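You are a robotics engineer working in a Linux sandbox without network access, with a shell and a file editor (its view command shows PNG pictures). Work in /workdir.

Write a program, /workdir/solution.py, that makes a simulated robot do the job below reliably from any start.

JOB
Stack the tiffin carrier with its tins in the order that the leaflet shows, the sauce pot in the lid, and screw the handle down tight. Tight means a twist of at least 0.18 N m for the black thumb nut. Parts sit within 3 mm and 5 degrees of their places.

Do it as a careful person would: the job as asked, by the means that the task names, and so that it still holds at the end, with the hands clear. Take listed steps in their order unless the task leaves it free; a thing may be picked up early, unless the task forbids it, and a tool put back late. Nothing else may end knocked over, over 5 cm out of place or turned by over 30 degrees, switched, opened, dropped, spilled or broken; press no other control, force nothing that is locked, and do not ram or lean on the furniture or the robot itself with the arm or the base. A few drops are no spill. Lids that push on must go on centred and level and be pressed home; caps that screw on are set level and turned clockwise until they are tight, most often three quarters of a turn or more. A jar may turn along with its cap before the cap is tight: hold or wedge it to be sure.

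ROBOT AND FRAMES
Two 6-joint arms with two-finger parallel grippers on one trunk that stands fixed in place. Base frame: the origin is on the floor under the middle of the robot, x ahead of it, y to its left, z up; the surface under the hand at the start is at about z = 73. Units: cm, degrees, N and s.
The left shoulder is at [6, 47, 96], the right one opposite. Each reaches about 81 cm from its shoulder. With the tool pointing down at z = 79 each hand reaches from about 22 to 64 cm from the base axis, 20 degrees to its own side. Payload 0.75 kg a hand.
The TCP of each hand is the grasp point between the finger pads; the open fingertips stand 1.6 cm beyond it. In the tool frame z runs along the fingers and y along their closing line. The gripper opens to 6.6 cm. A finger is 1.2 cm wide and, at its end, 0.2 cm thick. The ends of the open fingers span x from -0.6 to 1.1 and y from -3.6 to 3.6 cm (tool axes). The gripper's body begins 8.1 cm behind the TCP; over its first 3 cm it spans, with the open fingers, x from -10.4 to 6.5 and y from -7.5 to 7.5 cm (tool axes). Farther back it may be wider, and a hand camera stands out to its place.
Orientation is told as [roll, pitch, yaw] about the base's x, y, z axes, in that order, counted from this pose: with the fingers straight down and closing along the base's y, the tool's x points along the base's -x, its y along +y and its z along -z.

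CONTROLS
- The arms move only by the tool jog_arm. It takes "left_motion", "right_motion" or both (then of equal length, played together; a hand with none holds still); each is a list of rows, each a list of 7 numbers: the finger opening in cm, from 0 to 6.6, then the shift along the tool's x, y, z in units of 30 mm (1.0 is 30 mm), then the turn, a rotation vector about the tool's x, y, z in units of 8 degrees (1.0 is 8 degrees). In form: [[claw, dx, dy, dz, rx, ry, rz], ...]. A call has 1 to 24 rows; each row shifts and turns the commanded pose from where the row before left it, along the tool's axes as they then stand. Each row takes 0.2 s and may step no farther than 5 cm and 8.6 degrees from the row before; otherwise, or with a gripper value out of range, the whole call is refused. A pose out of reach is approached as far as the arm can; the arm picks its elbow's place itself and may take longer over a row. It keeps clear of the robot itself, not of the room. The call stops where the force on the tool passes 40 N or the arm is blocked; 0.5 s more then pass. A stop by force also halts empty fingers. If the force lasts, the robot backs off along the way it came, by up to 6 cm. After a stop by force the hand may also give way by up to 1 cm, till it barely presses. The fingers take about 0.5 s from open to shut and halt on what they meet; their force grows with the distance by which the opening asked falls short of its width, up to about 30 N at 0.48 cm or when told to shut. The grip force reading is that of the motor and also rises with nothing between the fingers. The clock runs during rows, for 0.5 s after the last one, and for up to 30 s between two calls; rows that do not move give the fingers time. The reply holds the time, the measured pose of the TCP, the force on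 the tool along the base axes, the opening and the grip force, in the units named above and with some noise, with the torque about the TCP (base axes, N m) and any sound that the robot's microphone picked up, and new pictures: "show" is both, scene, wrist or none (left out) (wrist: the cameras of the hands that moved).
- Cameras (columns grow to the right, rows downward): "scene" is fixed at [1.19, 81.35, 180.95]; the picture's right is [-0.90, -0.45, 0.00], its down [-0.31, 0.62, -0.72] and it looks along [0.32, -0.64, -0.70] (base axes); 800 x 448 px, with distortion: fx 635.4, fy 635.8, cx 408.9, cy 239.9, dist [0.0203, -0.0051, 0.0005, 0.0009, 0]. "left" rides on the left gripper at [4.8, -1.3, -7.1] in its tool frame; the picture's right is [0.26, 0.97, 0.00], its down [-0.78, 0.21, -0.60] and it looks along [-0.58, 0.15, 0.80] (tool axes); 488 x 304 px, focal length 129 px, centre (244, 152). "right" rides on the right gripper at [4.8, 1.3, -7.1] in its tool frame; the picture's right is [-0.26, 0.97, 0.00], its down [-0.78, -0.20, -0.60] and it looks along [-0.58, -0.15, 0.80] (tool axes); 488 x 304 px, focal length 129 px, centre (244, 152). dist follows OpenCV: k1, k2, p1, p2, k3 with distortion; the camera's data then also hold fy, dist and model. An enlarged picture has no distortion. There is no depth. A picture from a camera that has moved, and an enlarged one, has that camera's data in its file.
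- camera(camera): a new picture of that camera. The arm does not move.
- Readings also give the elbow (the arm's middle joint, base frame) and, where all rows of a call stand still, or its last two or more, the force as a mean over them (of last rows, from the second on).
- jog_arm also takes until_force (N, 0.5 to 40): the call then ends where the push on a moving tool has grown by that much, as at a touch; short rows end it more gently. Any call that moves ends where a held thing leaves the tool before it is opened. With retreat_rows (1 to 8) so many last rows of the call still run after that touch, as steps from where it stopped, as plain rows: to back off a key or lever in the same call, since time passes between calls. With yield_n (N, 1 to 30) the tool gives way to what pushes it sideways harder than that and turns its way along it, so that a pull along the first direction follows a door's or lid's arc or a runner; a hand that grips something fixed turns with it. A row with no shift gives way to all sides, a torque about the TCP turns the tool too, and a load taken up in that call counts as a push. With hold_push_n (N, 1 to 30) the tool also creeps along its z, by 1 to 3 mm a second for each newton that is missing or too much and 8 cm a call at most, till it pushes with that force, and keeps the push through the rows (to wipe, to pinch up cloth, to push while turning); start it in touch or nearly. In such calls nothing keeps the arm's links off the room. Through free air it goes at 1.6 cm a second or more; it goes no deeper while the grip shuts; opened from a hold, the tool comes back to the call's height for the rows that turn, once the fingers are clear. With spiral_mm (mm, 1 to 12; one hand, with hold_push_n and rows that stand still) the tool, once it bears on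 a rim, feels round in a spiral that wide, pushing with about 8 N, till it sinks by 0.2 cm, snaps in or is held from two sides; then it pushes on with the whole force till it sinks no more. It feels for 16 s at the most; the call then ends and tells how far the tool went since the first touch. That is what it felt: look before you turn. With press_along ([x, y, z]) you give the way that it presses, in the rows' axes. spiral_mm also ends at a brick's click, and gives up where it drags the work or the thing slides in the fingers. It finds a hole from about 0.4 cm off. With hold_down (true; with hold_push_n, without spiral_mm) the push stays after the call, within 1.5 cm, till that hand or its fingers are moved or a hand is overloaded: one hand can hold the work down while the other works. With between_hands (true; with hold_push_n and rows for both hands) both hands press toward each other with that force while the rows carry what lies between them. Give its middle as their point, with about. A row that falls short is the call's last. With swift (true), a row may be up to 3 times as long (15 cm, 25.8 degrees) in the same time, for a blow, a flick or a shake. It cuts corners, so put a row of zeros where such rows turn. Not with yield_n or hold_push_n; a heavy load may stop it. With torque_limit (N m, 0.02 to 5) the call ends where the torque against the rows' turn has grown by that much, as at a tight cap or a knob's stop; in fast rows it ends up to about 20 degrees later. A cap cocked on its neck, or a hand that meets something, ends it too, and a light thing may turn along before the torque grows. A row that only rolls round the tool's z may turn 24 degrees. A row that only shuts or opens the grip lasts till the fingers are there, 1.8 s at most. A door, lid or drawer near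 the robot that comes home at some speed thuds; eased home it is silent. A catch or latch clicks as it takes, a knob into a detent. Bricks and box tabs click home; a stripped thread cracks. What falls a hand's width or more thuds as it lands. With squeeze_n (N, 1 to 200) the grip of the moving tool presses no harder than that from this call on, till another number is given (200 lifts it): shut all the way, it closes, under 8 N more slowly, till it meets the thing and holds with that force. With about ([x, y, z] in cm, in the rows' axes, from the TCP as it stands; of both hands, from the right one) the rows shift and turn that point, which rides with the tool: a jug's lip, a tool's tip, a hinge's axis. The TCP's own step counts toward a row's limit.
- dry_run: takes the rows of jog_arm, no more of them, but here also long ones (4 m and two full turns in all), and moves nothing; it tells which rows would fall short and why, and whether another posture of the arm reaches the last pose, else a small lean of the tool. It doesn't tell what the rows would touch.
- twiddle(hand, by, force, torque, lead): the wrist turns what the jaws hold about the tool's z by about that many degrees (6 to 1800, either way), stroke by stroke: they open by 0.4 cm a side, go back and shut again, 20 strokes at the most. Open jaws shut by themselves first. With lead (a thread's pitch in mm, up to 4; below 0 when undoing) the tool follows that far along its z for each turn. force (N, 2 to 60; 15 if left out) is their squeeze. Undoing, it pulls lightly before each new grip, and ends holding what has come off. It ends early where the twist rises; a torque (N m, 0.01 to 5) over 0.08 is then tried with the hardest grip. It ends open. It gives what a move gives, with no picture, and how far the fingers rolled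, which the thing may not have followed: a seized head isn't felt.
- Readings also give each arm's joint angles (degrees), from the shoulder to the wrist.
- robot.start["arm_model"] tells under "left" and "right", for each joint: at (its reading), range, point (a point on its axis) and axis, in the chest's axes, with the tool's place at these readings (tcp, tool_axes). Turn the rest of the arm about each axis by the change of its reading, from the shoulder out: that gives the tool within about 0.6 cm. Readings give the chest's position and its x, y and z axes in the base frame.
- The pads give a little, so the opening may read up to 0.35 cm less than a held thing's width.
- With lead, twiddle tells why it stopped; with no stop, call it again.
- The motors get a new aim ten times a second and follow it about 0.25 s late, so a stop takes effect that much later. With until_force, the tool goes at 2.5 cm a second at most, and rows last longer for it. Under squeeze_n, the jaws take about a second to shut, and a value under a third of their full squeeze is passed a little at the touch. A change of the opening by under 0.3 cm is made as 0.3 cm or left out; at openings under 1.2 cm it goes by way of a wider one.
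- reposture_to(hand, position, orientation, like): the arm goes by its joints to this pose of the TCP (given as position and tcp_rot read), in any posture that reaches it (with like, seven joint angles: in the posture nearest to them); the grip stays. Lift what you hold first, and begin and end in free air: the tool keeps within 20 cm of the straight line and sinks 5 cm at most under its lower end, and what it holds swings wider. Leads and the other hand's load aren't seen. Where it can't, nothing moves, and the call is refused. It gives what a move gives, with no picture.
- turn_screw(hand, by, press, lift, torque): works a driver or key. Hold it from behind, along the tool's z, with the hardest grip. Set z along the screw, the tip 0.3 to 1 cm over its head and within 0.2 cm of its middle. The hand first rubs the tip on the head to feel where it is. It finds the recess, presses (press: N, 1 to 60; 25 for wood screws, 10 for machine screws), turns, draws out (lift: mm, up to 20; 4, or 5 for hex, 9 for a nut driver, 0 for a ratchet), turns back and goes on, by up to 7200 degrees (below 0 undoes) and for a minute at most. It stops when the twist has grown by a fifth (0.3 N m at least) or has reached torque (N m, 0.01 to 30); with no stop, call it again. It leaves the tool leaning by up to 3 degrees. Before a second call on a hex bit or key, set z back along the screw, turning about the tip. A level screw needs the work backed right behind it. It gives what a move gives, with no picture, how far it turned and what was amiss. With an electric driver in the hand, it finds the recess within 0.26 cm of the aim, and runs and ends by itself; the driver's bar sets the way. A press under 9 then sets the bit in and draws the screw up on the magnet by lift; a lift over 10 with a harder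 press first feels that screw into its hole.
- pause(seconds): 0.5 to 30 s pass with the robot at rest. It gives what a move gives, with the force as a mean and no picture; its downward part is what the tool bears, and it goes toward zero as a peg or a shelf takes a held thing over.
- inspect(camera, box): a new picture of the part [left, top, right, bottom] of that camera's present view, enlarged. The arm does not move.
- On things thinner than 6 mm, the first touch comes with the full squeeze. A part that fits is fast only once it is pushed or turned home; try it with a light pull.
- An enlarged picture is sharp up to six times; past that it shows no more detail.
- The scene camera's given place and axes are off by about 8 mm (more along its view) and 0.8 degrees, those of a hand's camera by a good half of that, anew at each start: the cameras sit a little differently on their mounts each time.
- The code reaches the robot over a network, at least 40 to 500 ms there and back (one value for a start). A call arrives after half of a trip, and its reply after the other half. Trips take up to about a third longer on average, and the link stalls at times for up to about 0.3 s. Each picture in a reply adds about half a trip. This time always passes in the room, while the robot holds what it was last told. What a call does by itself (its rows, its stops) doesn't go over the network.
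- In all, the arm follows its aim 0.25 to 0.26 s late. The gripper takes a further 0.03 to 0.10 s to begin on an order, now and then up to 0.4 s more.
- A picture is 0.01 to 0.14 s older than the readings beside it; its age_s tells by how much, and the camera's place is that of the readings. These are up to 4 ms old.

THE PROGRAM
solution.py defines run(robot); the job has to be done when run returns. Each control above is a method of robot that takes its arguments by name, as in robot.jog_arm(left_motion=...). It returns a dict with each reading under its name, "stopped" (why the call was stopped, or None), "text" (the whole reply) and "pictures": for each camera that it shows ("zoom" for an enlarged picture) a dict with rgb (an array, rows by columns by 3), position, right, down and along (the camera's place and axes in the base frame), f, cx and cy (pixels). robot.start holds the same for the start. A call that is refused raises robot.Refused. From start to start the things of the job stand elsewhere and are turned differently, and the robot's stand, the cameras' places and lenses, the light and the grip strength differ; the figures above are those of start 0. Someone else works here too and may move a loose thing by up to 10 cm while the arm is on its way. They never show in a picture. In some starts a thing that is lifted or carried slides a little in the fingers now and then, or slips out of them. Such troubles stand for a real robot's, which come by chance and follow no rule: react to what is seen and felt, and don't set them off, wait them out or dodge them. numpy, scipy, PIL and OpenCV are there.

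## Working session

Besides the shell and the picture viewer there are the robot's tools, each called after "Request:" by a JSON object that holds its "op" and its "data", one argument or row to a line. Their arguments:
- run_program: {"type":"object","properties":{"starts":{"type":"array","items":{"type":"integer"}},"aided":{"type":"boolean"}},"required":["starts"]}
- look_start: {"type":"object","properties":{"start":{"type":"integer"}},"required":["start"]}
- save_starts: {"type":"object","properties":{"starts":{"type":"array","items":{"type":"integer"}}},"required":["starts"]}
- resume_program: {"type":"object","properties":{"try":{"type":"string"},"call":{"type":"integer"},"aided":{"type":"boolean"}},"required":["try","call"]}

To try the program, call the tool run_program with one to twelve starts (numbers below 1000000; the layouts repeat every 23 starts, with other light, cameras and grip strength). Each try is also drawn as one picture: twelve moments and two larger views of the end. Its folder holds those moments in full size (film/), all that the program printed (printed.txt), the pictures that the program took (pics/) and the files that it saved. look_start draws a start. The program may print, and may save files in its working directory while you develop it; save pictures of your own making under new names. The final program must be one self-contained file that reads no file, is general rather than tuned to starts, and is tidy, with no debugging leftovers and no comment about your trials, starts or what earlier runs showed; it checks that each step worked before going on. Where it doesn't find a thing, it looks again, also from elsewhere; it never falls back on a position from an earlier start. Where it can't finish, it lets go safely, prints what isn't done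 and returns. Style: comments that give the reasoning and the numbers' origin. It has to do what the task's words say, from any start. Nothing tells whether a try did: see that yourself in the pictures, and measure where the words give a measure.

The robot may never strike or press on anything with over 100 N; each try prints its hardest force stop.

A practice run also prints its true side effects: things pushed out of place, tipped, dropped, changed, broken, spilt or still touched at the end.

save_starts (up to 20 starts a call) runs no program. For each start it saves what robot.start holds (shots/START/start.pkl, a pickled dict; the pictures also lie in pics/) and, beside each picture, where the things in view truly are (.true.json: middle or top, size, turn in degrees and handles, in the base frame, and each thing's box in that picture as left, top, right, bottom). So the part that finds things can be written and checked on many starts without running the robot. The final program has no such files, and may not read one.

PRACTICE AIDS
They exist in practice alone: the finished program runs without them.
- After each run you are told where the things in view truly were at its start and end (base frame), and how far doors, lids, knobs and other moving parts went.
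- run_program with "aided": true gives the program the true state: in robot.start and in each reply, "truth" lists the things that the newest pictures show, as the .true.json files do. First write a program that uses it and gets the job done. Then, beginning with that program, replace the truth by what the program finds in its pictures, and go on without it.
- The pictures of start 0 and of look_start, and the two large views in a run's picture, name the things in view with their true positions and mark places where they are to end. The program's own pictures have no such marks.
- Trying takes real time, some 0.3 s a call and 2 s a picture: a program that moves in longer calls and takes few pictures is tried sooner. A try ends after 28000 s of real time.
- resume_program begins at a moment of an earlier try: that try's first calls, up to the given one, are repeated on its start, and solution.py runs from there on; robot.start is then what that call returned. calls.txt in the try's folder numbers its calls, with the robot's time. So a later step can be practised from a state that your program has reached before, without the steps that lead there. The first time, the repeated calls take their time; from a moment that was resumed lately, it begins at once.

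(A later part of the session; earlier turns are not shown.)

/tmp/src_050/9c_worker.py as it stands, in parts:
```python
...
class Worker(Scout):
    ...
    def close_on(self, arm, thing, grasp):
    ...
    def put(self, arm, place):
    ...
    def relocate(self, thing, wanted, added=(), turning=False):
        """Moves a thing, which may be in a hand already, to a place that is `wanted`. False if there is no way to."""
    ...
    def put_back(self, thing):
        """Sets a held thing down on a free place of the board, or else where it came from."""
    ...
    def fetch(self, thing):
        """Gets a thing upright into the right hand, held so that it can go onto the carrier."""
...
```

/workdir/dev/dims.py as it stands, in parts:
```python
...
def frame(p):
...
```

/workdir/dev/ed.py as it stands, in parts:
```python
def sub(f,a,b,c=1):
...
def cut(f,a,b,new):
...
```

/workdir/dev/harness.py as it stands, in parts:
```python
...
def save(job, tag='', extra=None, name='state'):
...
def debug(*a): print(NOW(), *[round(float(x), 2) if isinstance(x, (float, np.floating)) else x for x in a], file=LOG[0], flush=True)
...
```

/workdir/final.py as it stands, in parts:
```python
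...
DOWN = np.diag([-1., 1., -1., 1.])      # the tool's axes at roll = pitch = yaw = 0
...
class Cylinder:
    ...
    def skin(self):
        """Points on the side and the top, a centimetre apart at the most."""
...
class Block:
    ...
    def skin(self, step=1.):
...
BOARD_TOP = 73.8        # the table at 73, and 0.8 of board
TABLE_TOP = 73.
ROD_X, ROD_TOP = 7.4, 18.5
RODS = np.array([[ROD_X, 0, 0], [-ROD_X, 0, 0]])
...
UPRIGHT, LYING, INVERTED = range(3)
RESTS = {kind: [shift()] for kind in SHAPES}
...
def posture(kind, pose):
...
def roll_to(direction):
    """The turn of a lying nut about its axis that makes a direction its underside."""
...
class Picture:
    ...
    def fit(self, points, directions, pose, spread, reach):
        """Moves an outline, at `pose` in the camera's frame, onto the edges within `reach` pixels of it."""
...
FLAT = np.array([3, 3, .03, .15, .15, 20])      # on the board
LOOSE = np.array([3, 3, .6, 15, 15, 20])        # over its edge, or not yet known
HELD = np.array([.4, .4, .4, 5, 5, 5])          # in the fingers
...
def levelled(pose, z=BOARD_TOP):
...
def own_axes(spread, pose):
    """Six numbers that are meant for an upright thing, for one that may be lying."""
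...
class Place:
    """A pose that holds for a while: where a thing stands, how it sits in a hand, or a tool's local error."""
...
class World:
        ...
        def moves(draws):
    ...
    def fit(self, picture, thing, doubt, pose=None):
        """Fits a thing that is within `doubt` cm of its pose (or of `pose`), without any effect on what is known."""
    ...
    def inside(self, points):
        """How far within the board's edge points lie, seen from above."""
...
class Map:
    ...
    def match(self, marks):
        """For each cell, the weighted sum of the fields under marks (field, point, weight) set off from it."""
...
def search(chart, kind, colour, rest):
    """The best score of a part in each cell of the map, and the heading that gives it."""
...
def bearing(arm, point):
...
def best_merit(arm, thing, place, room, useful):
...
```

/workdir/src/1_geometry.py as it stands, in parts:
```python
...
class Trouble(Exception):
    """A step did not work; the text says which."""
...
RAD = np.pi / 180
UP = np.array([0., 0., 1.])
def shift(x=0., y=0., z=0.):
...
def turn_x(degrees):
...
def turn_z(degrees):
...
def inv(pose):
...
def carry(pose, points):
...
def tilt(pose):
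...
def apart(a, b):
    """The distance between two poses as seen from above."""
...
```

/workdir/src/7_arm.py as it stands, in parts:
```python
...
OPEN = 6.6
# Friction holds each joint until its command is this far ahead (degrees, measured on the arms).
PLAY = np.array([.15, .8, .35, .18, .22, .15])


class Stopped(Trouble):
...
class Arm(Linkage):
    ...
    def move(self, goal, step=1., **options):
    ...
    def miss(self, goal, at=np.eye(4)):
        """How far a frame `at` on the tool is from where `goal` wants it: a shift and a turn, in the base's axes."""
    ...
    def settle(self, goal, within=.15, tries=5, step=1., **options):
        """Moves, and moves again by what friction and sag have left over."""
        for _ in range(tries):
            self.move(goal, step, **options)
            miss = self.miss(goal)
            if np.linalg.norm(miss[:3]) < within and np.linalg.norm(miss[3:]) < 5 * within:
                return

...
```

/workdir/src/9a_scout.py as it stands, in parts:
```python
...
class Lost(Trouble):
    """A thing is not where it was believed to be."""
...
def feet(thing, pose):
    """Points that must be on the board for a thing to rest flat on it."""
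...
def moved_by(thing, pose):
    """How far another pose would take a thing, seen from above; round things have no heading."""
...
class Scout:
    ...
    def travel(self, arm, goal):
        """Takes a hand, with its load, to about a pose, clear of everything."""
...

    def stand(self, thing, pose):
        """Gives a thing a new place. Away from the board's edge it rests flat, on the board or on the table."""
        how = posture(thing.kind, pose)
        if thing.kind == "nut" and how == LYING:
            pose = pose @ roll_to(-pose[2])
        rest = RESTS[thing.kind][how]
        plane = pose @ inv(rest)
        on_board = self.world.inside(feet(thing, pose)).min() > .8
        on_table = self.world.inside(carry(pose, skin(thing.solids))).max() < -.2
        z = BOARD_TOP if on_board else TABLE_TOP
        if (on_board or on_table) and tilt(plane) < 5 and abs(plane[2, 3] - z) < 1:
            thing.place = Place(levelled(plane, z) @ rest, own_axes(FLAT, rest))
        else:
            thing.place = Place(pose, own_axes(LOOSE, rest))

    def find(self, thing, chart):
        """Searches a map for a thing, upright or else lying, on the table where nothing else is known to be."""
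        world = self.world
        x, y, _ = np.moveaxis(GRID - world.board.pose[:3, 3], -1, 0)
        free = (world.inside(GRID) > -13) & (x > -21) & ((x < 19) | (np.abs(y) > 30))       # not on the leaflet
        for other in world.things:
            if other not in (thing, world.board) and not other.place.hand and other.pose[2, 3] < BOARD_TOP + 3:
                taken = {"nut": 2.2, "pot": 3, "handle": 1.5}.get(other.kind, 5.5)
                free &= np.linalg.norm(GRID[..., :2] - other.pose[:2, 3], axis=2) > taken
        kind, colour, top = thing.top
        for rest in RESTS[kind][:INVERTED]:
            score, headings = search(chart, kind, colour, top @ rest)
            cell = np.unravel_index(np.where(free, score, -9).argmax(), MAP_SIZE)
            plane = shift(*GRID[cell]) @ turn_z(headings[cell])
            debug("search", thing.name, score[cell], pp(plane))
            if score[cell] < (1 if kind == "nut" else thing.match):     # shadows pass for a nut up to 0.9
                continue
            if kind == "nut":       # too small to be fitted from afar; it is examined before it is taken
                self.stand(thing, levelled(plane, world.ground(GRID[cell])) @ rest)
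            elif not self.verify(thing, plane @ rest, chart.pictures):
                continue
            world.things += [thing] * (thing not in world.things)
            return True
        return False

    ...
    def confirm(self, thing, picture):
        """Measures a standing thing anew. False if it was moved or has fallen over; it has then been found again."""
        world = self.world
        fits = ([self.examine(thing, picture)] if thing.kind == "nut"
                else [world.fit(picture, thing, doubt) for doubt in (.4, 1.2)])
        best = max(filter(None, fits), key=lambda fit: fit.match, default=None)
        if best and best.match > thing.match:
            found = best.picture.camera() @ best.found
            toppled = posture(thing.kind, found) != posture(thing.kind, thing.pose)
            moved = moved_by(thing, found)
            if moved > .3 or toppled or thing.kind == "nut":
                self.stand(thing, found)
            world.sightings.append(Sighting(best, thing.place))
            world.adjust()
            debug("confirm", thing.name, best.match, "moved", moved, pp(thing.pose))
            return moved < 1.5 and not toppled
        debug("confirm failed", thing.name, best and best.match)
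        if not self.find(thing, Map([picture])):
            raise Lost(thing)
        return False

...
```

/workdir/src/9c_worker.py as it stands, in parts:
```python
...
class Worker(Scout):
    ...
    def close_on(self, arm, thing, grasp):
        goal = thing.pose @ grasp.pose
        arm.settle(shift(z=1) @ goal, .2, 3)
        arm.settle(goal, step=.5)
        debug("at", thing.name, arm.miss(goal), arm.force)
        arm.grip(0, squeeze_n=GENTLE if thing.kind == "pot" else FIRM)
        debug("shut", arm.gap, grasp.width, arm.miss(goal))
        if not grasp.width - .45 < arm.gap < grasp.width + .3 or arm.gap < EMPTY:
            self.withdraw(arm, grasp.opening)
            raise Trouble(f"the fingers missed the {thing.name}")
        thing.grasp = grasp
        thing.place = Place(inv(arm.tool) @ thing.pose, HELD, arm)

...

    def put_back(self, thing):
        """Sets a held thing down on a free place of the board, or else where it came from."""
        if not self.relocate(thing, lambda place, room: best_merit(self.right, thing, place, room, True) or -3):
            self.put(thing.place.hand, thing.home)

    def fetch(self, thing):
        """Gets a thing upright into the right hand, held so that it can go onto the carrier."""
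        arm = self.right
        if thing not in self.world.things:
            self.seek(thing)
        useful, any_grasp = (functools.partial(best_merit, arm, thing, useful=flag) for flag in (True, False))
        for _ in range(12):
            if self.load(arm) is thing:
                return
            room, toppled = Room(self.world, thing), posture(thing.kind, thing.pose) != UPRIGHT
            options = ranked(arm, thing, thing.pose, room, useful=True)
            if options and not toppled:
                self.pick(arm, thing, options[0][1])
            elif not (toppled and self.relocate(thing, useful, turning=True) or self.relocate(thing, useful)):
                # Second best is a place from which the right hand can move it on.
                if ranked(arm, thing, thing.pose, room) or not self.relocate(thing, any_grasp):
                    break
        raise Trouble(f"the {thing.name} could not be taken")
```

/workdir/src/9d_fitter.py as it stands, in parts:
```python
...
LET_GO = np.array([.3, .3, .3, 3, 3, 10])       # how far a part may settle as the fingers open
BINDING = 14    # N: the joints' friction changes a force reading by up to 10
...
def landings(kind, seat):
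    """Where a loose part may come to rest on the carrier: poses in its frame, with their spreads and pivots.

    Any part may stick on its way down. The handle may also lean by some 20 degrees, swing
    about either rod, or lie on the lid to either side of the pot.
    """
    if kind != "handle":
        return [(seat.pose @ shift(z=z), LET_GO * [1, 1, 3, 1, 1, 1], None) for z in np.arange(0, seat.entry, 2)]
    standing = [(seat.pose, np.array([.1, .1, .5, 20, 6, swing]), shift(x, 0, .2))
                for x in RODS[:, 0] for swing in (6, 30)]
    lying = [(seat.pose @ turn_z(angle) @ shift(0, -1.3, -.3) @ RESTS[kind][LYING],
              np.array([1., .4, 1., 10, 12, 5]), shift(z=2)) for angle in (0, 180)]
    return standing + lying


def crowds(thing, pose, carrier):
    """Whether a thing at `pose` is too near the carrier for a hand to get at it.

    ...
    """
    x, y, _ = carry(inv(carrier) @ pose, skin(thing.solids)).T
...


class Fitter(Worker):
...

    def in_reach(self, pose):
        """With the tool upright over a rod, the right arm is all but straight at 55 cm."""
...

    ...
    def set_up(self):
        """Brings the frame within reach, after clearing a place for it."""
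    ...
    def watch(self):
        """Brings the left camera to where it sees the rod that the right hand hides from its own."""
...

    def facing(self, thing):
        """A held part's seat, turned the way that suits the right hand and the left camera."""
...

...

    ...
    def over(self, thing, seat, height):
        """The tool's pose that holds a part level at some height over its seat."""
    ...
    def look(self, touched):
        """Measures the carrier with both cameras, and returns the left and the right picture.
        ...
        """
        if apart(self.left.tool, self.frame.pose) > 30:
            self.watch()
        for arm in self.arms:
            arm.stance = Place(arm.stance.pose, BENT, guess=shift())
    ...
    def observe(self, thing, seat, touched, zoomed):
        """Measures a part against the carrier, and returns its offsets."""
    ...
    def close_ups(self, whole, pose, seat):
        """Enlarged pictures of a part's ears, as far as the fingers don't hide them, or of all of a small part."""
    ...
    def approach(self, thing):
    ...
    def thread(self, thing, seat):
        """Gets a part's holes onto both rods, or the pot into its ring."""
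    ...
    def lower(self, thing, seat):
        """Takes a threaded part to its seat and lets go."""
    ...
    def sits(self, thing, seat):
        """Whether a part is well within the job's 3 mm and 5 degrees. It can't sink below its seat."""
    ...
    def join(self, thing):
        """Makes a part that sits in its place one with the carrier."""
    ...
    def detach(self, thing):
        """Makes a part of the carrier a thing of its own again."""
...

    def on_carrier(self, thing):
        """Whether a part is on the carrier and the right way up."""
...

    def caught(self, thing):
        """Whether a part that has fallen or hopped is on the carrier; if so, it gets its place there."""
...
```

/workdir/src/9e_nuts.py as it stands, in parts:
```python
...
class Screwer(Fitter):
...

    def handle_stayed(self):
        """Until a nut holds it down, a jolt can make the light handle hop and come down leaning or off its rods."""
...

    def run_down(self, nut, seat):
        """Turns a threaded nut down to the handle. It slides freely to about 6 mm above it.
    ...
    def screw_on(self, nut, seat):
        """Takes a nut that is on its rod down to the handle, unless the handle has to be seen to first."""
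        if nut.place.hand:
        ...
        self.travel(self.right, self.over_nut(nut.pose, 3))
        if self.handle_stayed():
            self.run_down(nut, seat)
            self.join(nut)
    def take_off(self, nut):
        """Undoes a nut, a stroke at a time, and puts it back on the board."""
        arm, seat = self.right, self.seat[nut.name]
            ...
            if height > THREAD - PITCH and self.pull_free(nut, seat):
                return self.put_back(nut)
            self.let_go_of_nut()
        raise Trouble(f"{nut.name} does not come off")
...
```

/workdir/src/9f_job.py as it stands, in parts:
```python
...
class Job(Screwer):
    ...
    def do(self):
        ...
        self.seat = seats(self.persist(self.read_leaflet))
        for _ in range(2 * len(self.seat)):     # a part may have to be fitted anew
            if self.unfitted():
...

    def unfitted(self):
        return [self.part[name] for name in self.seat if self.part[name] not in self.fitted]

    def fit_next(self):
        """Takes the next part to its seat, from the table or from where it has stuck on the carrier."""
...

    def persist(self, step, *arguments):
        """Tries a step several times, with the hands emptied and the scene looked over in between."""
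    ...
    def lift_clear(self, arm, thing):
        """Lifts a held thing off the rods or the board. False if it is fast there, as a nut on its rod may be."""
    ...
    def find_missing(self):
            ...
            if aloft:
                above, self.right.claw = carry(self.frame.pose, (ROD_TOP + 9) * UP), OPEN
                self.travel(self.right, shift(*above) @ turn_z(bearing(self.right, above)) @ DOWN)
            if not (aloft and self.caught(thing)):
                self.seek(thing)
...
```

View /workdir/pics/a.png

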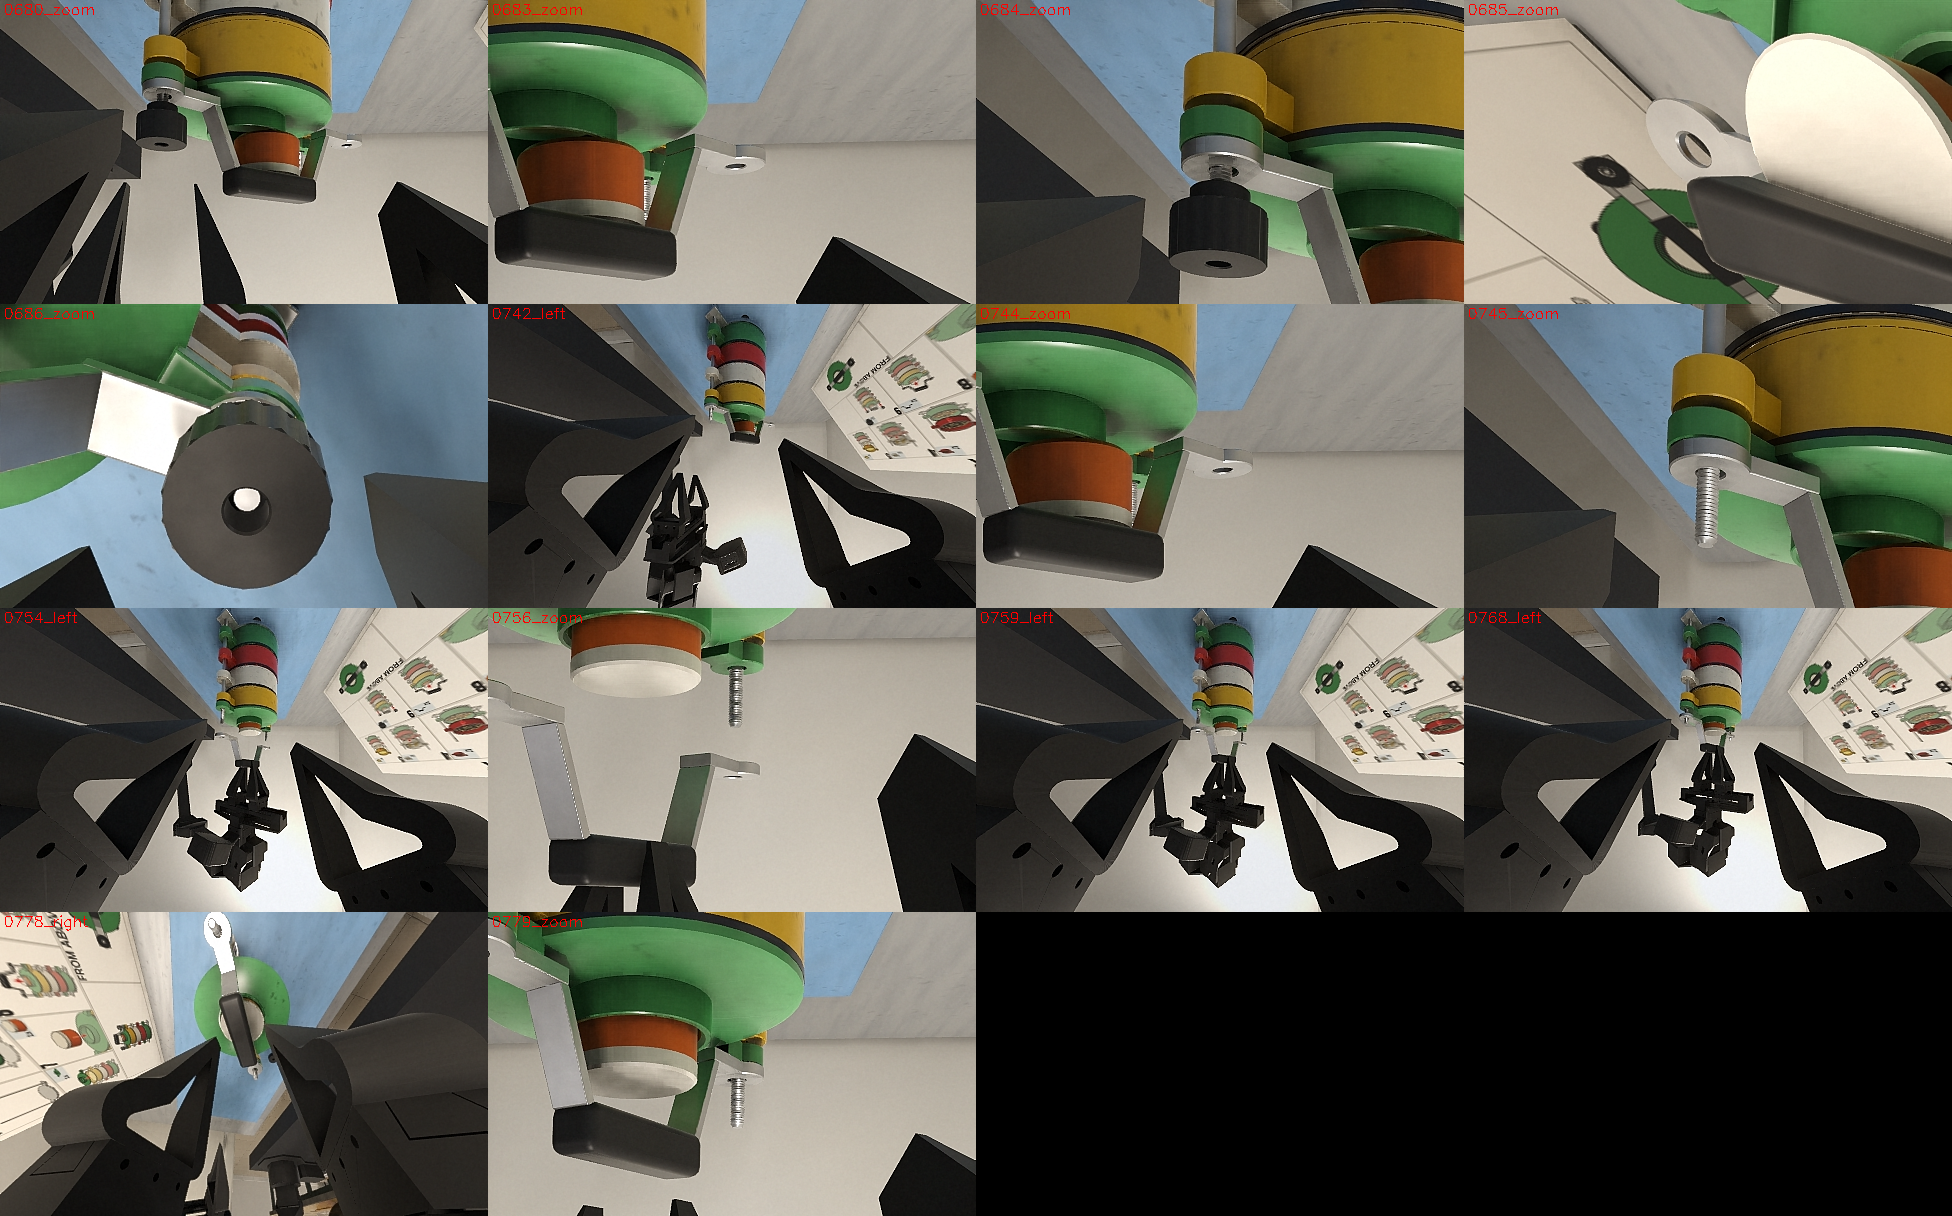

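```bash
cd /workdir; cat > /tmp/s.py <<'EOF'
import glob,re,collections
C=collections.defaultdict(list)
for d in sorted(glob.glob('runs/051*')+glob.glob('runs/043*')+glob.glob('runs/042*')):
    try: L=open(d+'/log.txt').read().split('\n')
    except: continue
    cur=None;n=0;offs=[]
    for i,l in enumerate(L):
        m=re.match(r'\[\d+\] track (.*?) [01]\.',l)
        if m: cur=m.group(1)
        if ' plunged ' in l:
            n+=1
            z=next((x for x in L[i:] if ' zooms ' in x),'')
            offs.append(re.findall(r'\[([^\[\]]*)\]',z)[-1] if z else '')
        if 'SAVED installed' in l and n:
            C[cur.split()[-1] if 'tin' in cur else cur].append(n)
            if n>1: print(d,cur,n,[' '.join(o.split()) for o in offs[:6]])
            n=0;offs=[]
for k,v in C.items(): print(k,sorted(collections.Counter(v).items()))
EOF
python /tmp/s.py; cat dev/t41.py; cat dev/off.py | head -60
```

```text
runs/043_start101 red tin 2 ['0.55 -1.44 -0.63 0.56 0.06 -0.19', '0.21 0.38 -9.49 0.22 0.66 -10.9']
runs/043_start102 green tin 2 ['0.11 -0.07 -13.89 0.46 0.19 -3.72', '0.48 0.47 -12.3 0.48 0.72 -13.68']
runs/043_start102 yellow tin 3 ['-0.41 1.59 -20.25 0.65 0.45 -2.65', '0.62 0.65 -3.45 0.89 0.94 -12.38', '0.67 1.23 -10.7 0.67 0.99 -10.58']
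runs/043_start102 handle 12 ['-0.18 -0.69 -1.43 -0.18 -0.86 -2.32', '-0.48 0.8 -2.35 -0.47 0.91 -3.06', '0.25 -1.23 0.24 0.25 -0.95 -1.28', '-0.07 0.6 -1.54 -0.07 0.61 -2.54', '-0.08 0.88 -2.24 -0.08 0.77 -2.26', '-0.74 1.12 -2.69 -0.73 0.47 -3.4']
runs/043_start104 yellow tin 2 ['-0.81 -0.95 -12.08 -0.43 0.28 -1.46', '-0.46 -1.64 -13.91 -0.45 -0.77 -14.75']
runs/043_start109 red tin 6 ['0.04 1.63 -1.55 1.15 0.39 -19.64', '0.29 0.06 -0.75 1.62 0.57 -20.54', '-0.47 -1.79 -17.55 0.47 -0.69 -1.', '-0.47 -0.47 -18.79 0.29 2.48 -4.06', '-0.53 -0.27 -0.77 0.93 -0.57 -21.56', '0.35 0.53 -13.27 0.35 1.41 -13.48']
runs/043_start109 white tin 2 ['-0.76 -0.24 -12.26 0.25 8.08 2.86', '-0.79 -2.1 -13.74 -0.72 -0.39 -17.96']
runs/043_start109 yellow tin 2 ['-0.28 0.57 -3.45 0.07 -0.07 -13.61', '-0.7 -1.82 -15.19 -0.69 -1. -15.84']
runs/051_start120 yellow tin 3 ['-0.68 0.61 -3.18 0.2 -0.47 -19.33', '-0.05 0.68 -0.67 -0.04 0.88 -1.71', '0.05 -0.37 -12.5 0.06 -1.43 -14.31']
runs/051_start121 red tin 5 ['0.05 -0.3 -1.56 0.05 -1.61 -1.47', '0.7 4.65 -1.77 1.89 2.24 -20.34', '-0.04 -2.05 0.37 0.9 -0.7 -16.22', '-0.55 -0.31 -18.29 0.29 0.78 -2.58', '-0.8 1.24 -16.19 -0.51 1.91 -6.95']
runs/051_start122 red tin 4 ['-0.45 1.23 -2.76 0.62 0.11 -20.52', '-0.21 -1.01 -0.56 0.97 0.4 -19.15', '-0.27 0.68 -17.03 0.52 0.96 -1.76', '-0.24 0.04 -9.26 -0.23 0.53 -10.23']
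runs/051_start122 nut 2 2 ['0.52 2.13 -1.37', '-0.29 -0.23 -13.97']
runs/051_start130 white tin 6 ['-0.51 0.65 -2.04 -0.5 0.1 -0.65', '-3.43 -0.39 0.21 -3.41 1.64 -1.69', '-3.08 0.82 -4.31 -3.07 1.81 -2.33', '-0.55 -0.5 -1.16 -0.55 -0.26 -0.57', '-2.71 -0.6 -2.84 -2.71 0.28 -1.66', '-0.34 -0.06 -12.5 -0.32 0.07 -10.08']
runs/051_start131 green tin 2 ['-0.03 1.18 -2.55 -0.03 1.72 -2.16', '0.75 0.09 -15.55 0.75 -0.15 -14.64']
runs/051_start131 white tin 2 ['-0.08 -0.81 -3.09 0.69 0.65 -18.08', '1.17 -2.27 -13.43 1.17 -1.98 -13.15']
runs/051_start131 yellow tin 2 ['-0.57 -0.62 -2.15 -0.15 0.65 -13.24', '0.03 -1.82 -14.84 0.06 -1.86 -17.89']
handle [(1, 21), (12, 1)]
tin [(1, 66), (2, 8), (3, 2), (4, 1), (5, 1), (6, 2)]
lid [(1, 20)]
pot [(1, 20)]
nut 1 [(1, 20)]
nut 2 [(1, 16), (2, 1)]
exec(open('/workdir/dev/bench.py').read())
import time
def go(run,name,n,at):
    job,a,k=state(run,name,n); rp=Replay(run,at)
    for arm in job.arms: arm.robot=rp
    job.watch=lambda:None
    h=job.part['handle']
    if h in job.fitted: job.detach(h)
    t=time.time(); r=job.caught(h); print(run,at,r,to_vector(inv(job.frame.pose@job.seat['handle'].pose)@h.pose),'centre',carry(h.pose,[0,0,2.6]),round(time.time()-t,1))
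    return job,h
job,h=go('043_start113','observe',566,576)
room=Room(job.world,h)
for u in (True,False): print([(round(m,1),g.width,g.cost) for m,g in ranked(job.right,h,h.pose,room,u)])
go('043_start104','observe',696,729)
go('043_start104','observe',696,696)
go('043_start113','observe',519,519)
go('043_start113','observe',540,540)
import glob,json,pickle,sys,time
exec(''.join(open(f).read() for f in sorted(glob.glob('/workdir/src/[1-9]*.py'))))
np.set_printoptions(precision=2,suppress=True,linewidth=200)
def loadpic(f):
    p=json.load(open(f[:-4]+'.json'));p['rgb']=cv2.imread(f)[:,:,::-1].copy();p['name']=f.split('_')[-1][:-4];return p
def readpose(r,h):
    T=shift(*r[h+'_position']);T[:3,:3]=Rotation.from_euler('xyz',r[h+'_tcp_rot'],degrees=True).as_matrix();return T@DOWN
def truth(st):
    seen={}
    for f in glob.glob(f'/workdir/shots/{st%23}/pics/*.true.json'):
        for t in json.load(open(f))['things']: seen[(t['name'],tuple(t['centre']))]=t
    return list(seen.values())
def sheet(ims,nc,path='/workdir/pics/a.png',w=None):
    if w: ims=[cv2.resize(i,(w,int(i.shape[0]*w/i.shape[1])),interpolation=cv2.INTER_AREA) for i in ims]
    H=max(i.shape[0] for i in ims);W=max(i.shape[1] for i in ims)
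    o=np.zeros((H*((len(ims)+nc-1)//nc),W*nc,3),np.uint8)
    for i,a in enumerate(ims): o[i//nc*H:i//nc*H+a.shape[0],i%nc*W:i%nc*W+a.shape[1]]=a
    cv2.imwrite(path,o)
def draw(pic,u,k=2,im=None,col=(0,255,255)):
    if im is None: im=cv2.resize(pic.rgb[:,:,::-1],None,fx=k,fy=k,interpolation=cv2.INTER_CUBIC)
    for x,y in u: cv2.circle(im,(int(((x+.5)*k-.5)*8),int(((y+.5)*k-.5)*8)),6,col,-1,cv2.LINE_AA,3)
    return im
exec(open('/workdir/dev/harness.py').read().split('#ONLINE')[0])
def rd(run): return glob.glob('/workdir/runs/%s*'%run)[0]
def rep(run,n):
    f=glob.glob('%s/rep/%04d_*.png'%(rd(run),n))[0];p=pickle.load(open(f[:-4]+'.pkl','rb'));p['rgb']=cv2.imread(f)[:,:,::-1].copy();return f.split('_')[-1][:-4],p
class Replay:
    def __init__(s,run,n): s.run,s.n=run,n
    def camera(s,**k):
        s.n+=1;name,p=rep(s.run,s.n);return {'pictures':{name:p}}
    inspect=camera
def replay(run,name,n):
    job,(a,k)=load(Replay(run,n),'%s/rep/%s_%d.pkl'%(rd(run),name,n),extra=True);return job,a,k
SEEN=[]
_pi=Picture.__init__
def _p2(s,*a): _pi(s,*a);SEEN.append(s)
Picture.__init__=_p2
def overlay(W,p,things,k=2,im=None,col=(0,255,255)):
    for t in things:
        P=inv(p.camera())@p.pose_of(t);pts=outline(t.solids,inv(P)[:3,3],max(.08,4*np.linalg.norm(P[:3,3])/p.f/k),lambda x:p.shows(carry(P,x)))[0]
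        for o in W.things:
            if o not in(t,W.board):
                for s in o.solids: pts=pts[~s.hides(carry(inv(o.pose)@t.pose,pts),carry(inv(o.pose),p.camera()[:3,3]),0.)]
        im=draw(p,p.pixels(carry(P,pts)),k,im,col)
    return im
```

```bash
cd /workdir; cat > /tmp/s.py <<'EOF'
import glob,re,collections,numpy as np
for key in ('at','put','seated','take nut'):
    v=[]
    for d in sorted(glob.glob('runs/051*')+glob.glob('runs/043*')):
        try: L=open(d+'/log.txt').read().split('\n')
        except: continue
        for l in L:
            if re.match(r'\[\d+\] '+key+' ',l):
                f=np.array(re.findall(r'\[([^\[\]]*)\]',l)[-1].split(),float); v.append((f[2],d[5:],l[:110]))
    v.sort(); a=np.array([x[0] for x in v]); print(key,len(a),np.percentile(a,[0,5,50,90,95,99,100]).round(1))
    for x in v[-7:]: print('   ',x)
# all moves: force distribution
allf=[]
for d in sorted(glob.glob('runs/051*')):
    for l in open(d+'/moves.txt'):
        for s in ('right','left'):
            m=re.search(s+r'_ft_force: \[(.*?)\]',l)
            if m:
                f=np.array(m.group(1).split(','),float); allf.append((np.linalg.norm(f),f[2],d[5:],l.split()[0],s))
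allf.sort(); print(len(allf)); print([(round(a),round(b),c,d,e) for a,b,c,d,e in allf[-40:]])
EOF
python /tmp/s.py; cat dev/bench.py | head -40
```

```text
at 317 [-4.8 -3.6  1.8  2.8  3.2  4.5 27. ]
    (np.float64(4.1), '051_start121', '[468] at lid [ 0.07  0.02  0.06 -0.18  0.14  0.43] [ 0.5 -0.5  4.1]')
    (np.float64(4.1), '051_start127', '[202] at red tin [ 0.04 -0.01  0.06  0.01 -0.05  0.09] [1.5 1.9 4.1]')
    (np.float64(4.1), '051_start131', '[694] at nut 1 [-0.04  0.03  0.1   0.09  0.   -0.15] [-1.4 -0.1  4.1]')
    (np.float64(4.6), '043_start102', '[466] at lid [ 0.13  0.04 -0.02  0.05 -0.45 -0.07] [-9.9  1.6  4.6]')
    (np.float64(6.6), '043_start102', '[175] at red tin [-0.   -0.    0.09  0.15  0.37 -0.21] [ 8.  -6.   6.6]')
    (np.float64(8.3), '051_start124', '[75] at green tin [-0.02  0.02  0.12 -0.02  0.   -0.15] [-0.5 -1.2  8.3]')
    (np.float64(27.0), '051_start127', '[109] at green tin [-0.15  0.12 -0.12  0.09  0.23  0.62] [-6.8 -5.8 27. ]')
put 131 [-6.1 -0.8  2.3  8.8  9.8 11.2 15.4]
    (np.float64(9.8), '051_start122', '[217] put red tin [ 0.01 -0.04 -0.18 -0.08 -0.12  0.41] [-2.7 -1.3  9.8]')
    (np.float64(9.9), '043_start109', '[319] put red tin [-0.07  0.09 -0.13  0.32  0.08 -0.19] [-3.3 -4.9  9.9]')
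    (np.float64(10.1), '043_start114', '[131] put red tin [-0.08 -0.08 -0.06 -0.05 -0.01 -0.15] [ 0.2  1.4 10.1]')
    (np.float64(10.1), '051_start126', '[264] put yellow tin [-0.03  0.11 -0.13  0.21  0.01 -0.07] [ -4.5 -12.2  10.1]')
    (np.float64(10.6), '051_start129', '[355] put lid [ 0.    0.18 -0.36  0.36  0.18  0.5 ] [-0.9  1.5 10.6]')
    (np.float64(11.4), '051_start122', '[394] put yellow tin [ 0.05  0.08 -0.17  0.04 -0.09  0.  ] [-6.8 -5.1 11.4]')
    (np.float64(15.4), '051_start129', '[141] put red tin [-0.02  0.15 -0.37  0.13  0.17  0.09] [-0.7  0.1 15.4]')
seated 143 [-6.6 -1.   2.1  8.4 10.6 13.8 16.4]
    (np.float64(10.9), '043_start100', '[189] seated None [ 1.16 -0.8   0.31  1.16 -0.43  1.37] [-3.7  2.  10.9]')
    (np.float64(11.2), '051_start129', '[115] seated None [ 0.49 -0.59  1.07  0.51  0.25 -1.14] [-0.4  0.4 11.2]')
    (np.float64(11.4), '051_start123', '[367] seated None [-0.67 -0.69  2.15 -0.67 -0.05  1.28] [ 0.9 -0.2 11.4]')
    (np.float64(11.5), '043_start109', '[761] seated None [ 0.18  0.47  0.94  0.18 -0.01  0.84] [ 2.5  2.6 11.5]')
    (np.float64(13.3), '043_start114', '[106] seated None [-0.83  0.56  2.65 -0.81  0.64  0.1 ] [-2.2 -1.2 13.3]')
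    (np.float64(14.2), '051_start128', '[523] seated None [-0.66 -1.54  0.82 -0.66 -1.29  0.78] [ 4.9  1.7 14.2]')
    (np.float64(16.4), '051_start131', '[140] seated None [0.79 0.74 2.44 0.8  1.14 1.12] [-2.9 -2.6 16.4]')
take nut 330 [-3.6 -1.9 -0.2  1.9  2.3  3.   3.8]
    (np.float64(2.7), '051_start129', '[649] take nut [-0.02  0.01  0.07  0.02  0.06  0.28] [0.9 1.6 2.7]')
    (np.float64(2.9), '043_start101', '[656] take nut [-0.04  0.02  0.06 -0.11  0.14  0.04] [1.6 2.1 2.9]')
    (np.float64(2.9), '051_start129', '[852] take nut [ 0.04  0.01 -0.08  0.06 -0.12  0.23] [0.8 1.3 2.9]')
    (np.float64(3.1), '043_start100', '[758] take nut [-0.01 -0.01  0.   -0.02  0.11 -0.23] [0.5 1.7 3.1]')
    (np.float64(3.1), '051_start130', '[805] take nut [-0.02  0.04 -0.02  0.15 -0.07 -0.04] [0.5 0.8 3.1]')
    (np.float64(3.3), '051_start131', '[1165] take nut [-0.   -0.02  0.05 -0.12  0.18 -0.03] [ 1.1 -0.6  3.3]')
    (np.float64(3.8), '051_start120', '[830] take nut [ 0.02  0.04  0.02  0.18 -0.13 -0.05] [2.3 1.1 3.8]')
16012
[(14, 1, '051_start120', '597', 'right'), (14, 3, '051_start128', '492', 'right'), (14, 0, '051_start120', '288', 'right'), (14, 2, '051_start126', '138', 'left'), (14, -2, '051_start124', '143', 'right'), (14, 1, '051_start127', '69', 'right'), (14, -4, '051_start128', '281', 'right'), (14, 14, '051_start129', '142', 'left'), (14, 1, '051_start130', '63', 'right'), (14, -5, '051_start131', '317', 'right'), (14, -2, '051_start125', '488', 'right'), (14, 10, '051_start122', '134', 'right'), (14, -3, '051_start127', '176', 'left'), (14, 11, '051_start127', '106', 'right'), (14, 1, '051_start125', '455', 'right'), (14, -3, '051_start124', '186', 'right'), (14, 3, '051_start129', '485', 'right'), (14, 11, '051_start122', '394', 'right'), (14, 2, '051_start127',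 '67', 'right'), (14, 2, '051_start130', '61', 'right'), (14, -4, '051_start125', '605', 'right'), (14, -3, '051_start124', '175', 'right'), (15, -2, '051_start129', '271', 'right'), (15, -5, '051_start131', '236', 'right'), (15, -2, '051_start124', '150', 'right'), (15, 14, '051_start128', '523', 'right'), (15, -4, '051_start127', '181', 'left'), (15, 15, '051_start129', '141', 'left'), (15, 3, '051_start125', '548', 'right'), (16, -4, '051_start129', '274', 'right'), (16, -2, '051_start121', '150', 'left'), (16, -5, '051_start126', '136', 'left'), (16, -6, '051_start122', '128', 'right'), (16, 10, '051_start126', '264', 'right'), (17, 1, '051_start125', '428', 'right'), (17, 16, '051_start131', '140', 'right'), (21, 20, '051_start122', '984', 'right'), (24, 20, '051_start127', '107', 'right'), (25, 20, '051_start127', '108', 'right'), (28, 27, '051_start127', '109', 'right')]
exec(open('/workdir/dev/t17.py').read().split("if __name__")[0])
class Replay:
    """Serves the pictures logged right after call n."""
    def __init__(s,run,n,skip=False):
        s.pics=[];s.n=n;s.run=run
        have=lambda k: glob.glob('%s/rep/%04d_*.png'%(rd(run),k))
        while skip and not have(n+1): n+=1
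        while have(n+1): n+=1;s.pics.append(rep(run,n))
    def camera(s,camera):
        s.n+=1;return {'pictures':{camera:next(p for k,p in s.pics if k==camera)}}
    def inspect(s,camera,box):
        w=s.camera(camera)['pictures'][camera];c=np.reshape(box,(2,2)).mean(0)
        zs=[p for k,p in s.pics if k=='zoom' and np.linalg.norm(np.subtract(p['position'],w['position']))<2]
        if not zs: return {'pictures':{'zoom':w}}
        mid=lambda p: np.array([w['cx'],w['cy']])+(np.array([244,152])-[p['cx'],p['cy']])*w['f']/p['f']
        return {'pictures':{'zoom':min(zs,key=lambda p:np.linalg.norm(mid(p)-c))}}
def states(pattern,name,top=1400):
    out=[]
    for d in sorted(glob.glob('/workdir/runs/'+pattern)):
        out+=[(d.split('/')[-1],n) for n in sorted(int(f.split('_')[-1][:-4]) for f in glob.glob(d+'/rep/%s_*'%name)) if n<top]
    return out
def state(run,name,n,skip=False):
    SEEN.clear();job,(a,k)=load(Replay(run,n,skip),'%s/rep/%s_%d.pkl'%(rd(run),name,n),extra=True);return job,a,k
import os
QUIET=open(os.devnull,'w')
```

```bash
cd /workdir; cp -r src /tmp/src_051; cat > /tmp/e.py <<'EOF'
exec(open('/workdir/dev/ed.py').read())
# pressing
sub('7_arm.py', """PLAY = np.array([.15, .8, .35, .18, .22, .15])
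""", """PLAY = np.array([.15, .8, .35, .18, .22, .15])
TOUCH = 7       # N: in free air, the upward force reads 5 at the most
""")
sub('7_arm.py', '''"""Moves, and moves again by what friction and sag have left over."""''', '''"""Moves, and moves again by what friction and sag have left over, unless it has touched down."""''')
sub('7_arm.py', """            if np.linalg.norm(miss[:3]) < within and np.linalg.norm(miss[3:]) < 5 * within:
""", """            if self.force[2] > TOUCH or np.linalg.norm(miss[:3]) < within and np.linalg.norm(miss[3:]) < 5 * within:
""")
sub('9c_worker.py', """        debug("at", thing.name, arm.miss(goal), arm.force)
""", """        debug("at", thing.name, arm.miss(goal), arm.force)
        if arm.force[2] > TOUCH:        # a fingertip bears on something, and would scrape along it
            arm.move(shift(z=.3) @ arm.tool, .3)
""")
# resting places
cut('9a_scout.py', "    def stand(self, thing, pose):", "    def find(self, thing, chart):", '''    def resting(self, thing, pose):
        """The place of a thing at about `pose`. Away from the board's edge it rests flat, on the board or the table."""
        how = posture(thing.kind, pose)
        if thing.kind == "nut" and how == LYING:
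            pose = pose @ roll_to(-pose[2])
        rest = RESTS[thing.kind][how]
        plane = pose @ inv(rest)
        on_board = self.world.inside(feet(thing, pose)).min() > .8
        on_table = self.world.inside(carry(pose, skin(thing.solids))).max() < -.2
        z = BOARD_TOP if on_board else TABLE_TOP
        if (on_board or on_table) and tilt(plane) < 5 and plane[2, 3] < z + 1:
            return Place(levelled(plane, z) @ rest, own_axes(FLAT, rest))
        return Place(pose, own_axes(LOOSE, rest))

''')
import re
for f in ('9a_scout.py','9c_worker.py'):
    s=open('/workdir/src/'+f).read()
    s=re.sub(r'self\.stand\((\w+), (.*)\)\n', r'\1.place = self.resting(\1, \2)\n', s)
    open('/workdir/src/'+f,'w').write(s)
sub('9a_scout.py', """            moved = moved_by(thing, found)
            if moved > .3 or toppled or thing.kind == "nut":
                thing.place = self.resting(thing, found)
""", """            moved, place = moved_by(thing, found), self.resting(thing, found)
            if moved > .3 or toppled or thing.kind == "nut" or place.spread.min() < thing.place.spread.min() / 2:
                thing.place = place     # else the earlier pictures still count
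""")
# landings
cut('9d_fitter.py', "    Any part may stick on its way down.", "def crowds(", '''    Any part may stick on its way down. The pot may also stand on its ring or beside it. The handle
    may lean by some 20 degrees, swing about either rod, or lie on the lid to either side of the pot.
    """
    if kind == "pot":
        return [(seat.pose @ turn_z(angle) @ shift(out, 0, z) @ turn_z(-angle), np.array([1, 1, .3, lean, lean, .1]), None)
                for out, z, lean, count in ((0, 0, 4, 1), (1.5, .9, 12, 4), (4.9, 0, 4, 8))
                for angle in np.arange(count) * 360 / count]
    if kind == "handle":
        standing = [(seat.pose, np.array([.1, .1, .5, 20, 6, swing]), shift(x, 0, .2))
                    for x in RODS[:, 0] for swing in (6, 30)]
        return standing + [(seat.pose @ turn_z(angle) @ shift(0, -1.3, -.3) @ RESTS[kind][LYING],
                            np.array([1., .4, 1., 10, 12, 5]), shift(z=2)) for angle in (0, 180)]
    return [(seat.pose @ shift(z=z), LET_GO * [1, 1, 3, 1, 1, 1], None) for z in np.arange(0, seat.entry, 2)]


''')
sub('9d_fitter.py', '''    def facing(self, thing):''', '''    def hover(self):
        """Brings the right camera to where it looks down on the whole top of the carrier."""
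        above = carry(self.frame.pose, (ROD_TOP + 9) * UP)
        self.travel(self.right, shift(*above) @ turn_z(bearing(self.right, above)) @ DOWN)

    def facing(self, thing):''')
sub('9d_fitter.py', """        if apart(self.left.tool, self.frame.pose) > 30:
            self.watch()
""", """        if apart(self.right.tool, self.frame.pose) > 12:
            self.hover()
        if apart(self.left.tool, self.frame.pose) > 30:
            self.watch()
""")
cut('9d_fitter.py', "    def on_carrier(self, thing):", "    def caught(self, thing):", '''    def aboard(self, thing):
        """Whether a loose part is anywhere on the carrier."""
        return (thing in self.world.things and apart(thing.pose, self.frame.pose) < ROD_X + 1
                and BOARD_TOP + .5 < thing.pose[2, 3] < BOARD_TOP + ROD_TOP + 2)

    def on_carrier(self, thing):
        """Whether a loose part is on the carrier and the right way up."""
        return self.aboard(thing) and posture(thing.kind, thing.pose) == UPRIGHT

''')
s=open('/workdir/src/9d_fitter.py').read().rstrip('\n')+'''

    def check_top(self):
        """Measures the fitted handle and pot anew: a jolt can make these light parts hop and come down elsewhere."""
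        handle, pot = self.part["handle"], self.part["pot"]
        if handle in self.fitted:
            self.detach(handle)
            if not self.caught(handle):
                raise Lost(handle)
            if self.on_carrier(handle):
                self.observe(handle, self.seat["handle"], touched=False, zoomed=True)
                if self.sits(handle, self.seat["handle"]):
                    self.join(handle)
        if pot in self.fitted:
            # The ring leaves it no room to be a little out of place: it is in, or a centimetre higher.
            self.detach(pot)
            zooms = self.close_ups(self.look(touched=False)[0], pot.pose, self.seat["pot"])
            fits = [self.world.fit(zoom, pot, .3) for zoom in zooms]
            debug("pot", [fit and fit.match for fit in fits])
            if not any(fit and fit.match > .6 for fit in fits):
                raise Lost(pot)
            self.join(pot)


'''
open('/workdir/src/9d_fitter.py','w').write(s)
cut('9e_nuts.py', "    def handle_stayed(self):", "    def run_down(", "")
sub('9e_nuts.py', '''unless the handle has to be seen to first."""''', '''unless an earlier part has to be seen to first."""''')
sub('9e_nuts.py', """        if self.handle_stayed():
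""", """        self.check_top()
        if self.unfitted()[0] is nut:
""")
sub('9d_fitter.py', '''    def in_reach(self, pose):''', '''    def unfitted(self):
        return [self.part[name] for name in self.seat if self.part[name] not in self.fitted]

    def in_reach(self, pose):''')
cut('9f_job.py', "        for _ in range(2 * len(self.seat)):", "    def persist(self", '''        for _ in range(2 * len(self.seat) + 1):     # parts may have to be fitted anew
            if self.unfitted():
                self.persist(self.fit_next)
                save(self, "installed " + " ".join(part.name for part in self.fitted[-1:]))
                continue
            # Tightening one nut rocks the lid and may ease the other, so the first is tried again at the end.
            twists = {name: self.persist(self.tighten, self.seat[name]) for name in ("nut 2", "nut 1", "nut 2")}
            self.persist(self.check_top)
            self.finished = not self.unfitted()
            if self.finished:
                print("The carrier is stacked; its nuts have borne {:.2f} and {:.2f} N m.".format(*twists.values()))
                return
        raise Trouble("the parts keep coming out of place")

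    def fit_next(self):
        """Takes the next part to its seat, from the table or from where it has stuck on the carrier."""
        thing = self.unfitted()[0]
        if not self.on_carrier(thing):
            if not self.fitted:     # only the bare frame is light enough to be carried by a rod
                self.set_up()
            self.uncover(thing)
            self.fetch(thing)
            seat = self.approach(thing)
            self.check_top()
            if self.unfitted()[0] is not thing:
                return self.put_back(thing)
            self.thread(thing, seat)
        (self.screw_on if thing.kind == "nut" else self.bed)(thing, self.seat[thing.name])

    def bed(self, thing, seat):
        """Gets a part that is on the carrier to sit."""
        arm = self.right
        for _ in range(4):
            if thing.place.hand:
                self.lower(thing, seat)
            offsets = self.observe(thing, seat, touched=False, zoomed=True)
            if self.sits(thing, seat):
                return self.join(thing)
            guided = thing.kind != "pot" and np.abs(offsets[:, :2]).max() < .6      # by the rods
            if not guided and self.uncover(thing):
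                continue
            self.retake(thing)
            if not guided:
                arm.move(shift(z=seat.entry + 1.5 - offsets[:, 2].min()) @ arm.tool, .3, until_force=BINDING)
                self.thread(thing, seat)
        raise Trouble(f"the {thing.name} does not sit in its place")

    def retake(self, thing):
        """Takes a part that is on the carrier as it was held before."""
        arm = self.right
        arm.claw = thing.grasp.opening
        if thing.kind == "handle":      # fingers that close from wide open take up to 18 degrees of its lean out
            arm.claw, lean = OPEN, np.clip(np.arctan2(*thing.pose[2, 1:3]) / RAD, -18, 18)
            thing.place = Place(shift(z=-abs(np.sin(lean * RAD))) @ thing.pose @ turn_x(-lean), HELD)
        self.travel(arm, shift(z=3) @ thing.pose @ thing.grasp.pose)
        self.close_on(arm, thing, thing.grasp)

    def uncover(self, thing):
        """Takes the later parts off the carrier, the last one first. True if there were any."""
        names = list(self.seat)
        later = [self.part[name] for name in names[:names.index(thing.name):-1]]
        later = [part for part in later if part in self.fitted or self.aboard(part)]
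        for part in later:
            if part in self.fitted:
                self.detach(part)
            if self.on_carrier(part) and part.kind == "nut":
                self.take_off(part)
            elif self.on_carrier(part):
                self.retake(part)
                if not self.lift_clear(self.right, part):
                    raise Trouble(f"the {part.name} does not come off")
            self.put_back(part)
        return bool(later)

''')
sub('9e_nuts.py', '''"""Undoes a nut, a stroke at a time, and puts it back on the board."""''', '''"""Undoes a nut, a stroke at a time, and lifts it off."""''')
sub('9e_nuts.py', "                return self.put_back(nut)\n", "                return\n")
cut('9c_worker.py', "    def put_back(self, thing):", "    def fetch(", '''    def put_back(self, thing):
        """Takes a thing to a free place of the board, or else, if it is in a hand, to where it came from."""
        if not self.relocate(thing, lambda place, room: best_merit(self.right, thing, place, room, True) or -3):
            if not thing.place.hand:
                raise Trouble(f"the {thing.name} could not be taken")
            self.put(thing.place.hand, thing.home)

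''')
sub('9f_job.py', """                above, self.right.claw = carry(self.frame.pose, (ROD_TOP + 9) * UP), OPEN
                self.travel(self.right, shift(*above) @ turn_z(bearing(self.right, above)) @ DOWN)
""", """                self.right.claw = OPEN
                self.hover()
""")
EOF
python /tmp/e.py; python dev/clean.py; grep -n "self.stand\|clear_rods\|handle_stayed" src/*; grep -n "resting" src/*; cat dev/t17.py | head -30
```

```text
unused arg lines eye 276
undefined []
long 1759 123
2383 lines
src/9a_scout.py:114:    def resting(self, thing, pose):
src/9a_scout.py:146:                thing.place = self.resting(thing, levelled(plane, world.ground(GRID[cell])) @ rest)
src/9a_scout.py:161:        thing.place = self.resting(thing, thing.pose)
src/9a_scout.py:193:                nut.place = self.resting(nut, plane @ turn_z(angle) @ rest)
src/9a_scout.py:214:            moved, place = moved_by(thing, found), self.resting(thing, found)
src/9c_worker.py:67:        thing.place = self.resting(thing, thing.pose)
exec(open('/workdir/dev/off.py').read())
def marks(W,p,t,k,im=None):
    P=inv(p.camera())@p.pose_of(t);f=W.fit(p,t,.01)
    if im is None: im=draw(p,[],k)
    if not f: return im
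    eye=inv(P)[:3,3];pts,dirs=outline(t.solids,eye,max(.05,3*np.linalg.norm(P[:3,3])/p.f/k*1.5),lambda x:p.shows(carry(P,x)))
    for o in W.things:
        if o not in(t,W.board):
            for s in o.solids: kp=~s.hides(carry(inv(o.pose)@t.pose,pts),carry(inv(o.pose),p.camera()[:3,3]),0.);pts,dirs=pts[kp],dirs[kp]
    _,px,nm=p.project(P,pts,dirs);off,w=p.nearest_edges(px,nm,2);ok=(np.abs(off)<.8)&(w>0)
    im=draw(p,px[ok],k,im,(0,255,255));return draw(p,px[~ok],k,im,(0,0,255))
def crop(p,im,t,k,w=640,h=480):
    c=(p.pixels(carry(inv(p.camera())@p.pose_of(t),[[0,0,2]]))[0]*k).astype(int);x=np.clip(c[0]-w//2,0,im.shape[1]-w);y=np.clip(c[1]-h//2,0,im.shape[0]-h);return im[y:y+h,x:x+w]
def obs(run,n):
    SEEN.clear();job,a,kw=replay(run,'observe',n)
    try: job.observe(*a,**kw)
    except Exception as e: print('EXC',repr(e))
    return job,a[0],list(SEEN)
if __name__=='__main__':
    ims=[]
    for spec in sys.argv[1:]:
        s,n=spec.split(':');run='036_start'+s if '_' not in s else s
        n=max(int(f.split('_')[-1][:-4]) for f in glob.glob(rd(run)+'/rep/observe_*') if int(f.split('_')[-1][:-4])<int(n))
        job,t,ps=obs(run,n)
        for p,k in zip(ps[:3],(4,3,1.6)):
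            im=marks(job.world,p,t,k)
            if k!=3: im=marks(job.world,p,job.frame,k,im)
            ims.append(crop(p,im,t,k))
    sheet(ims,3)
```

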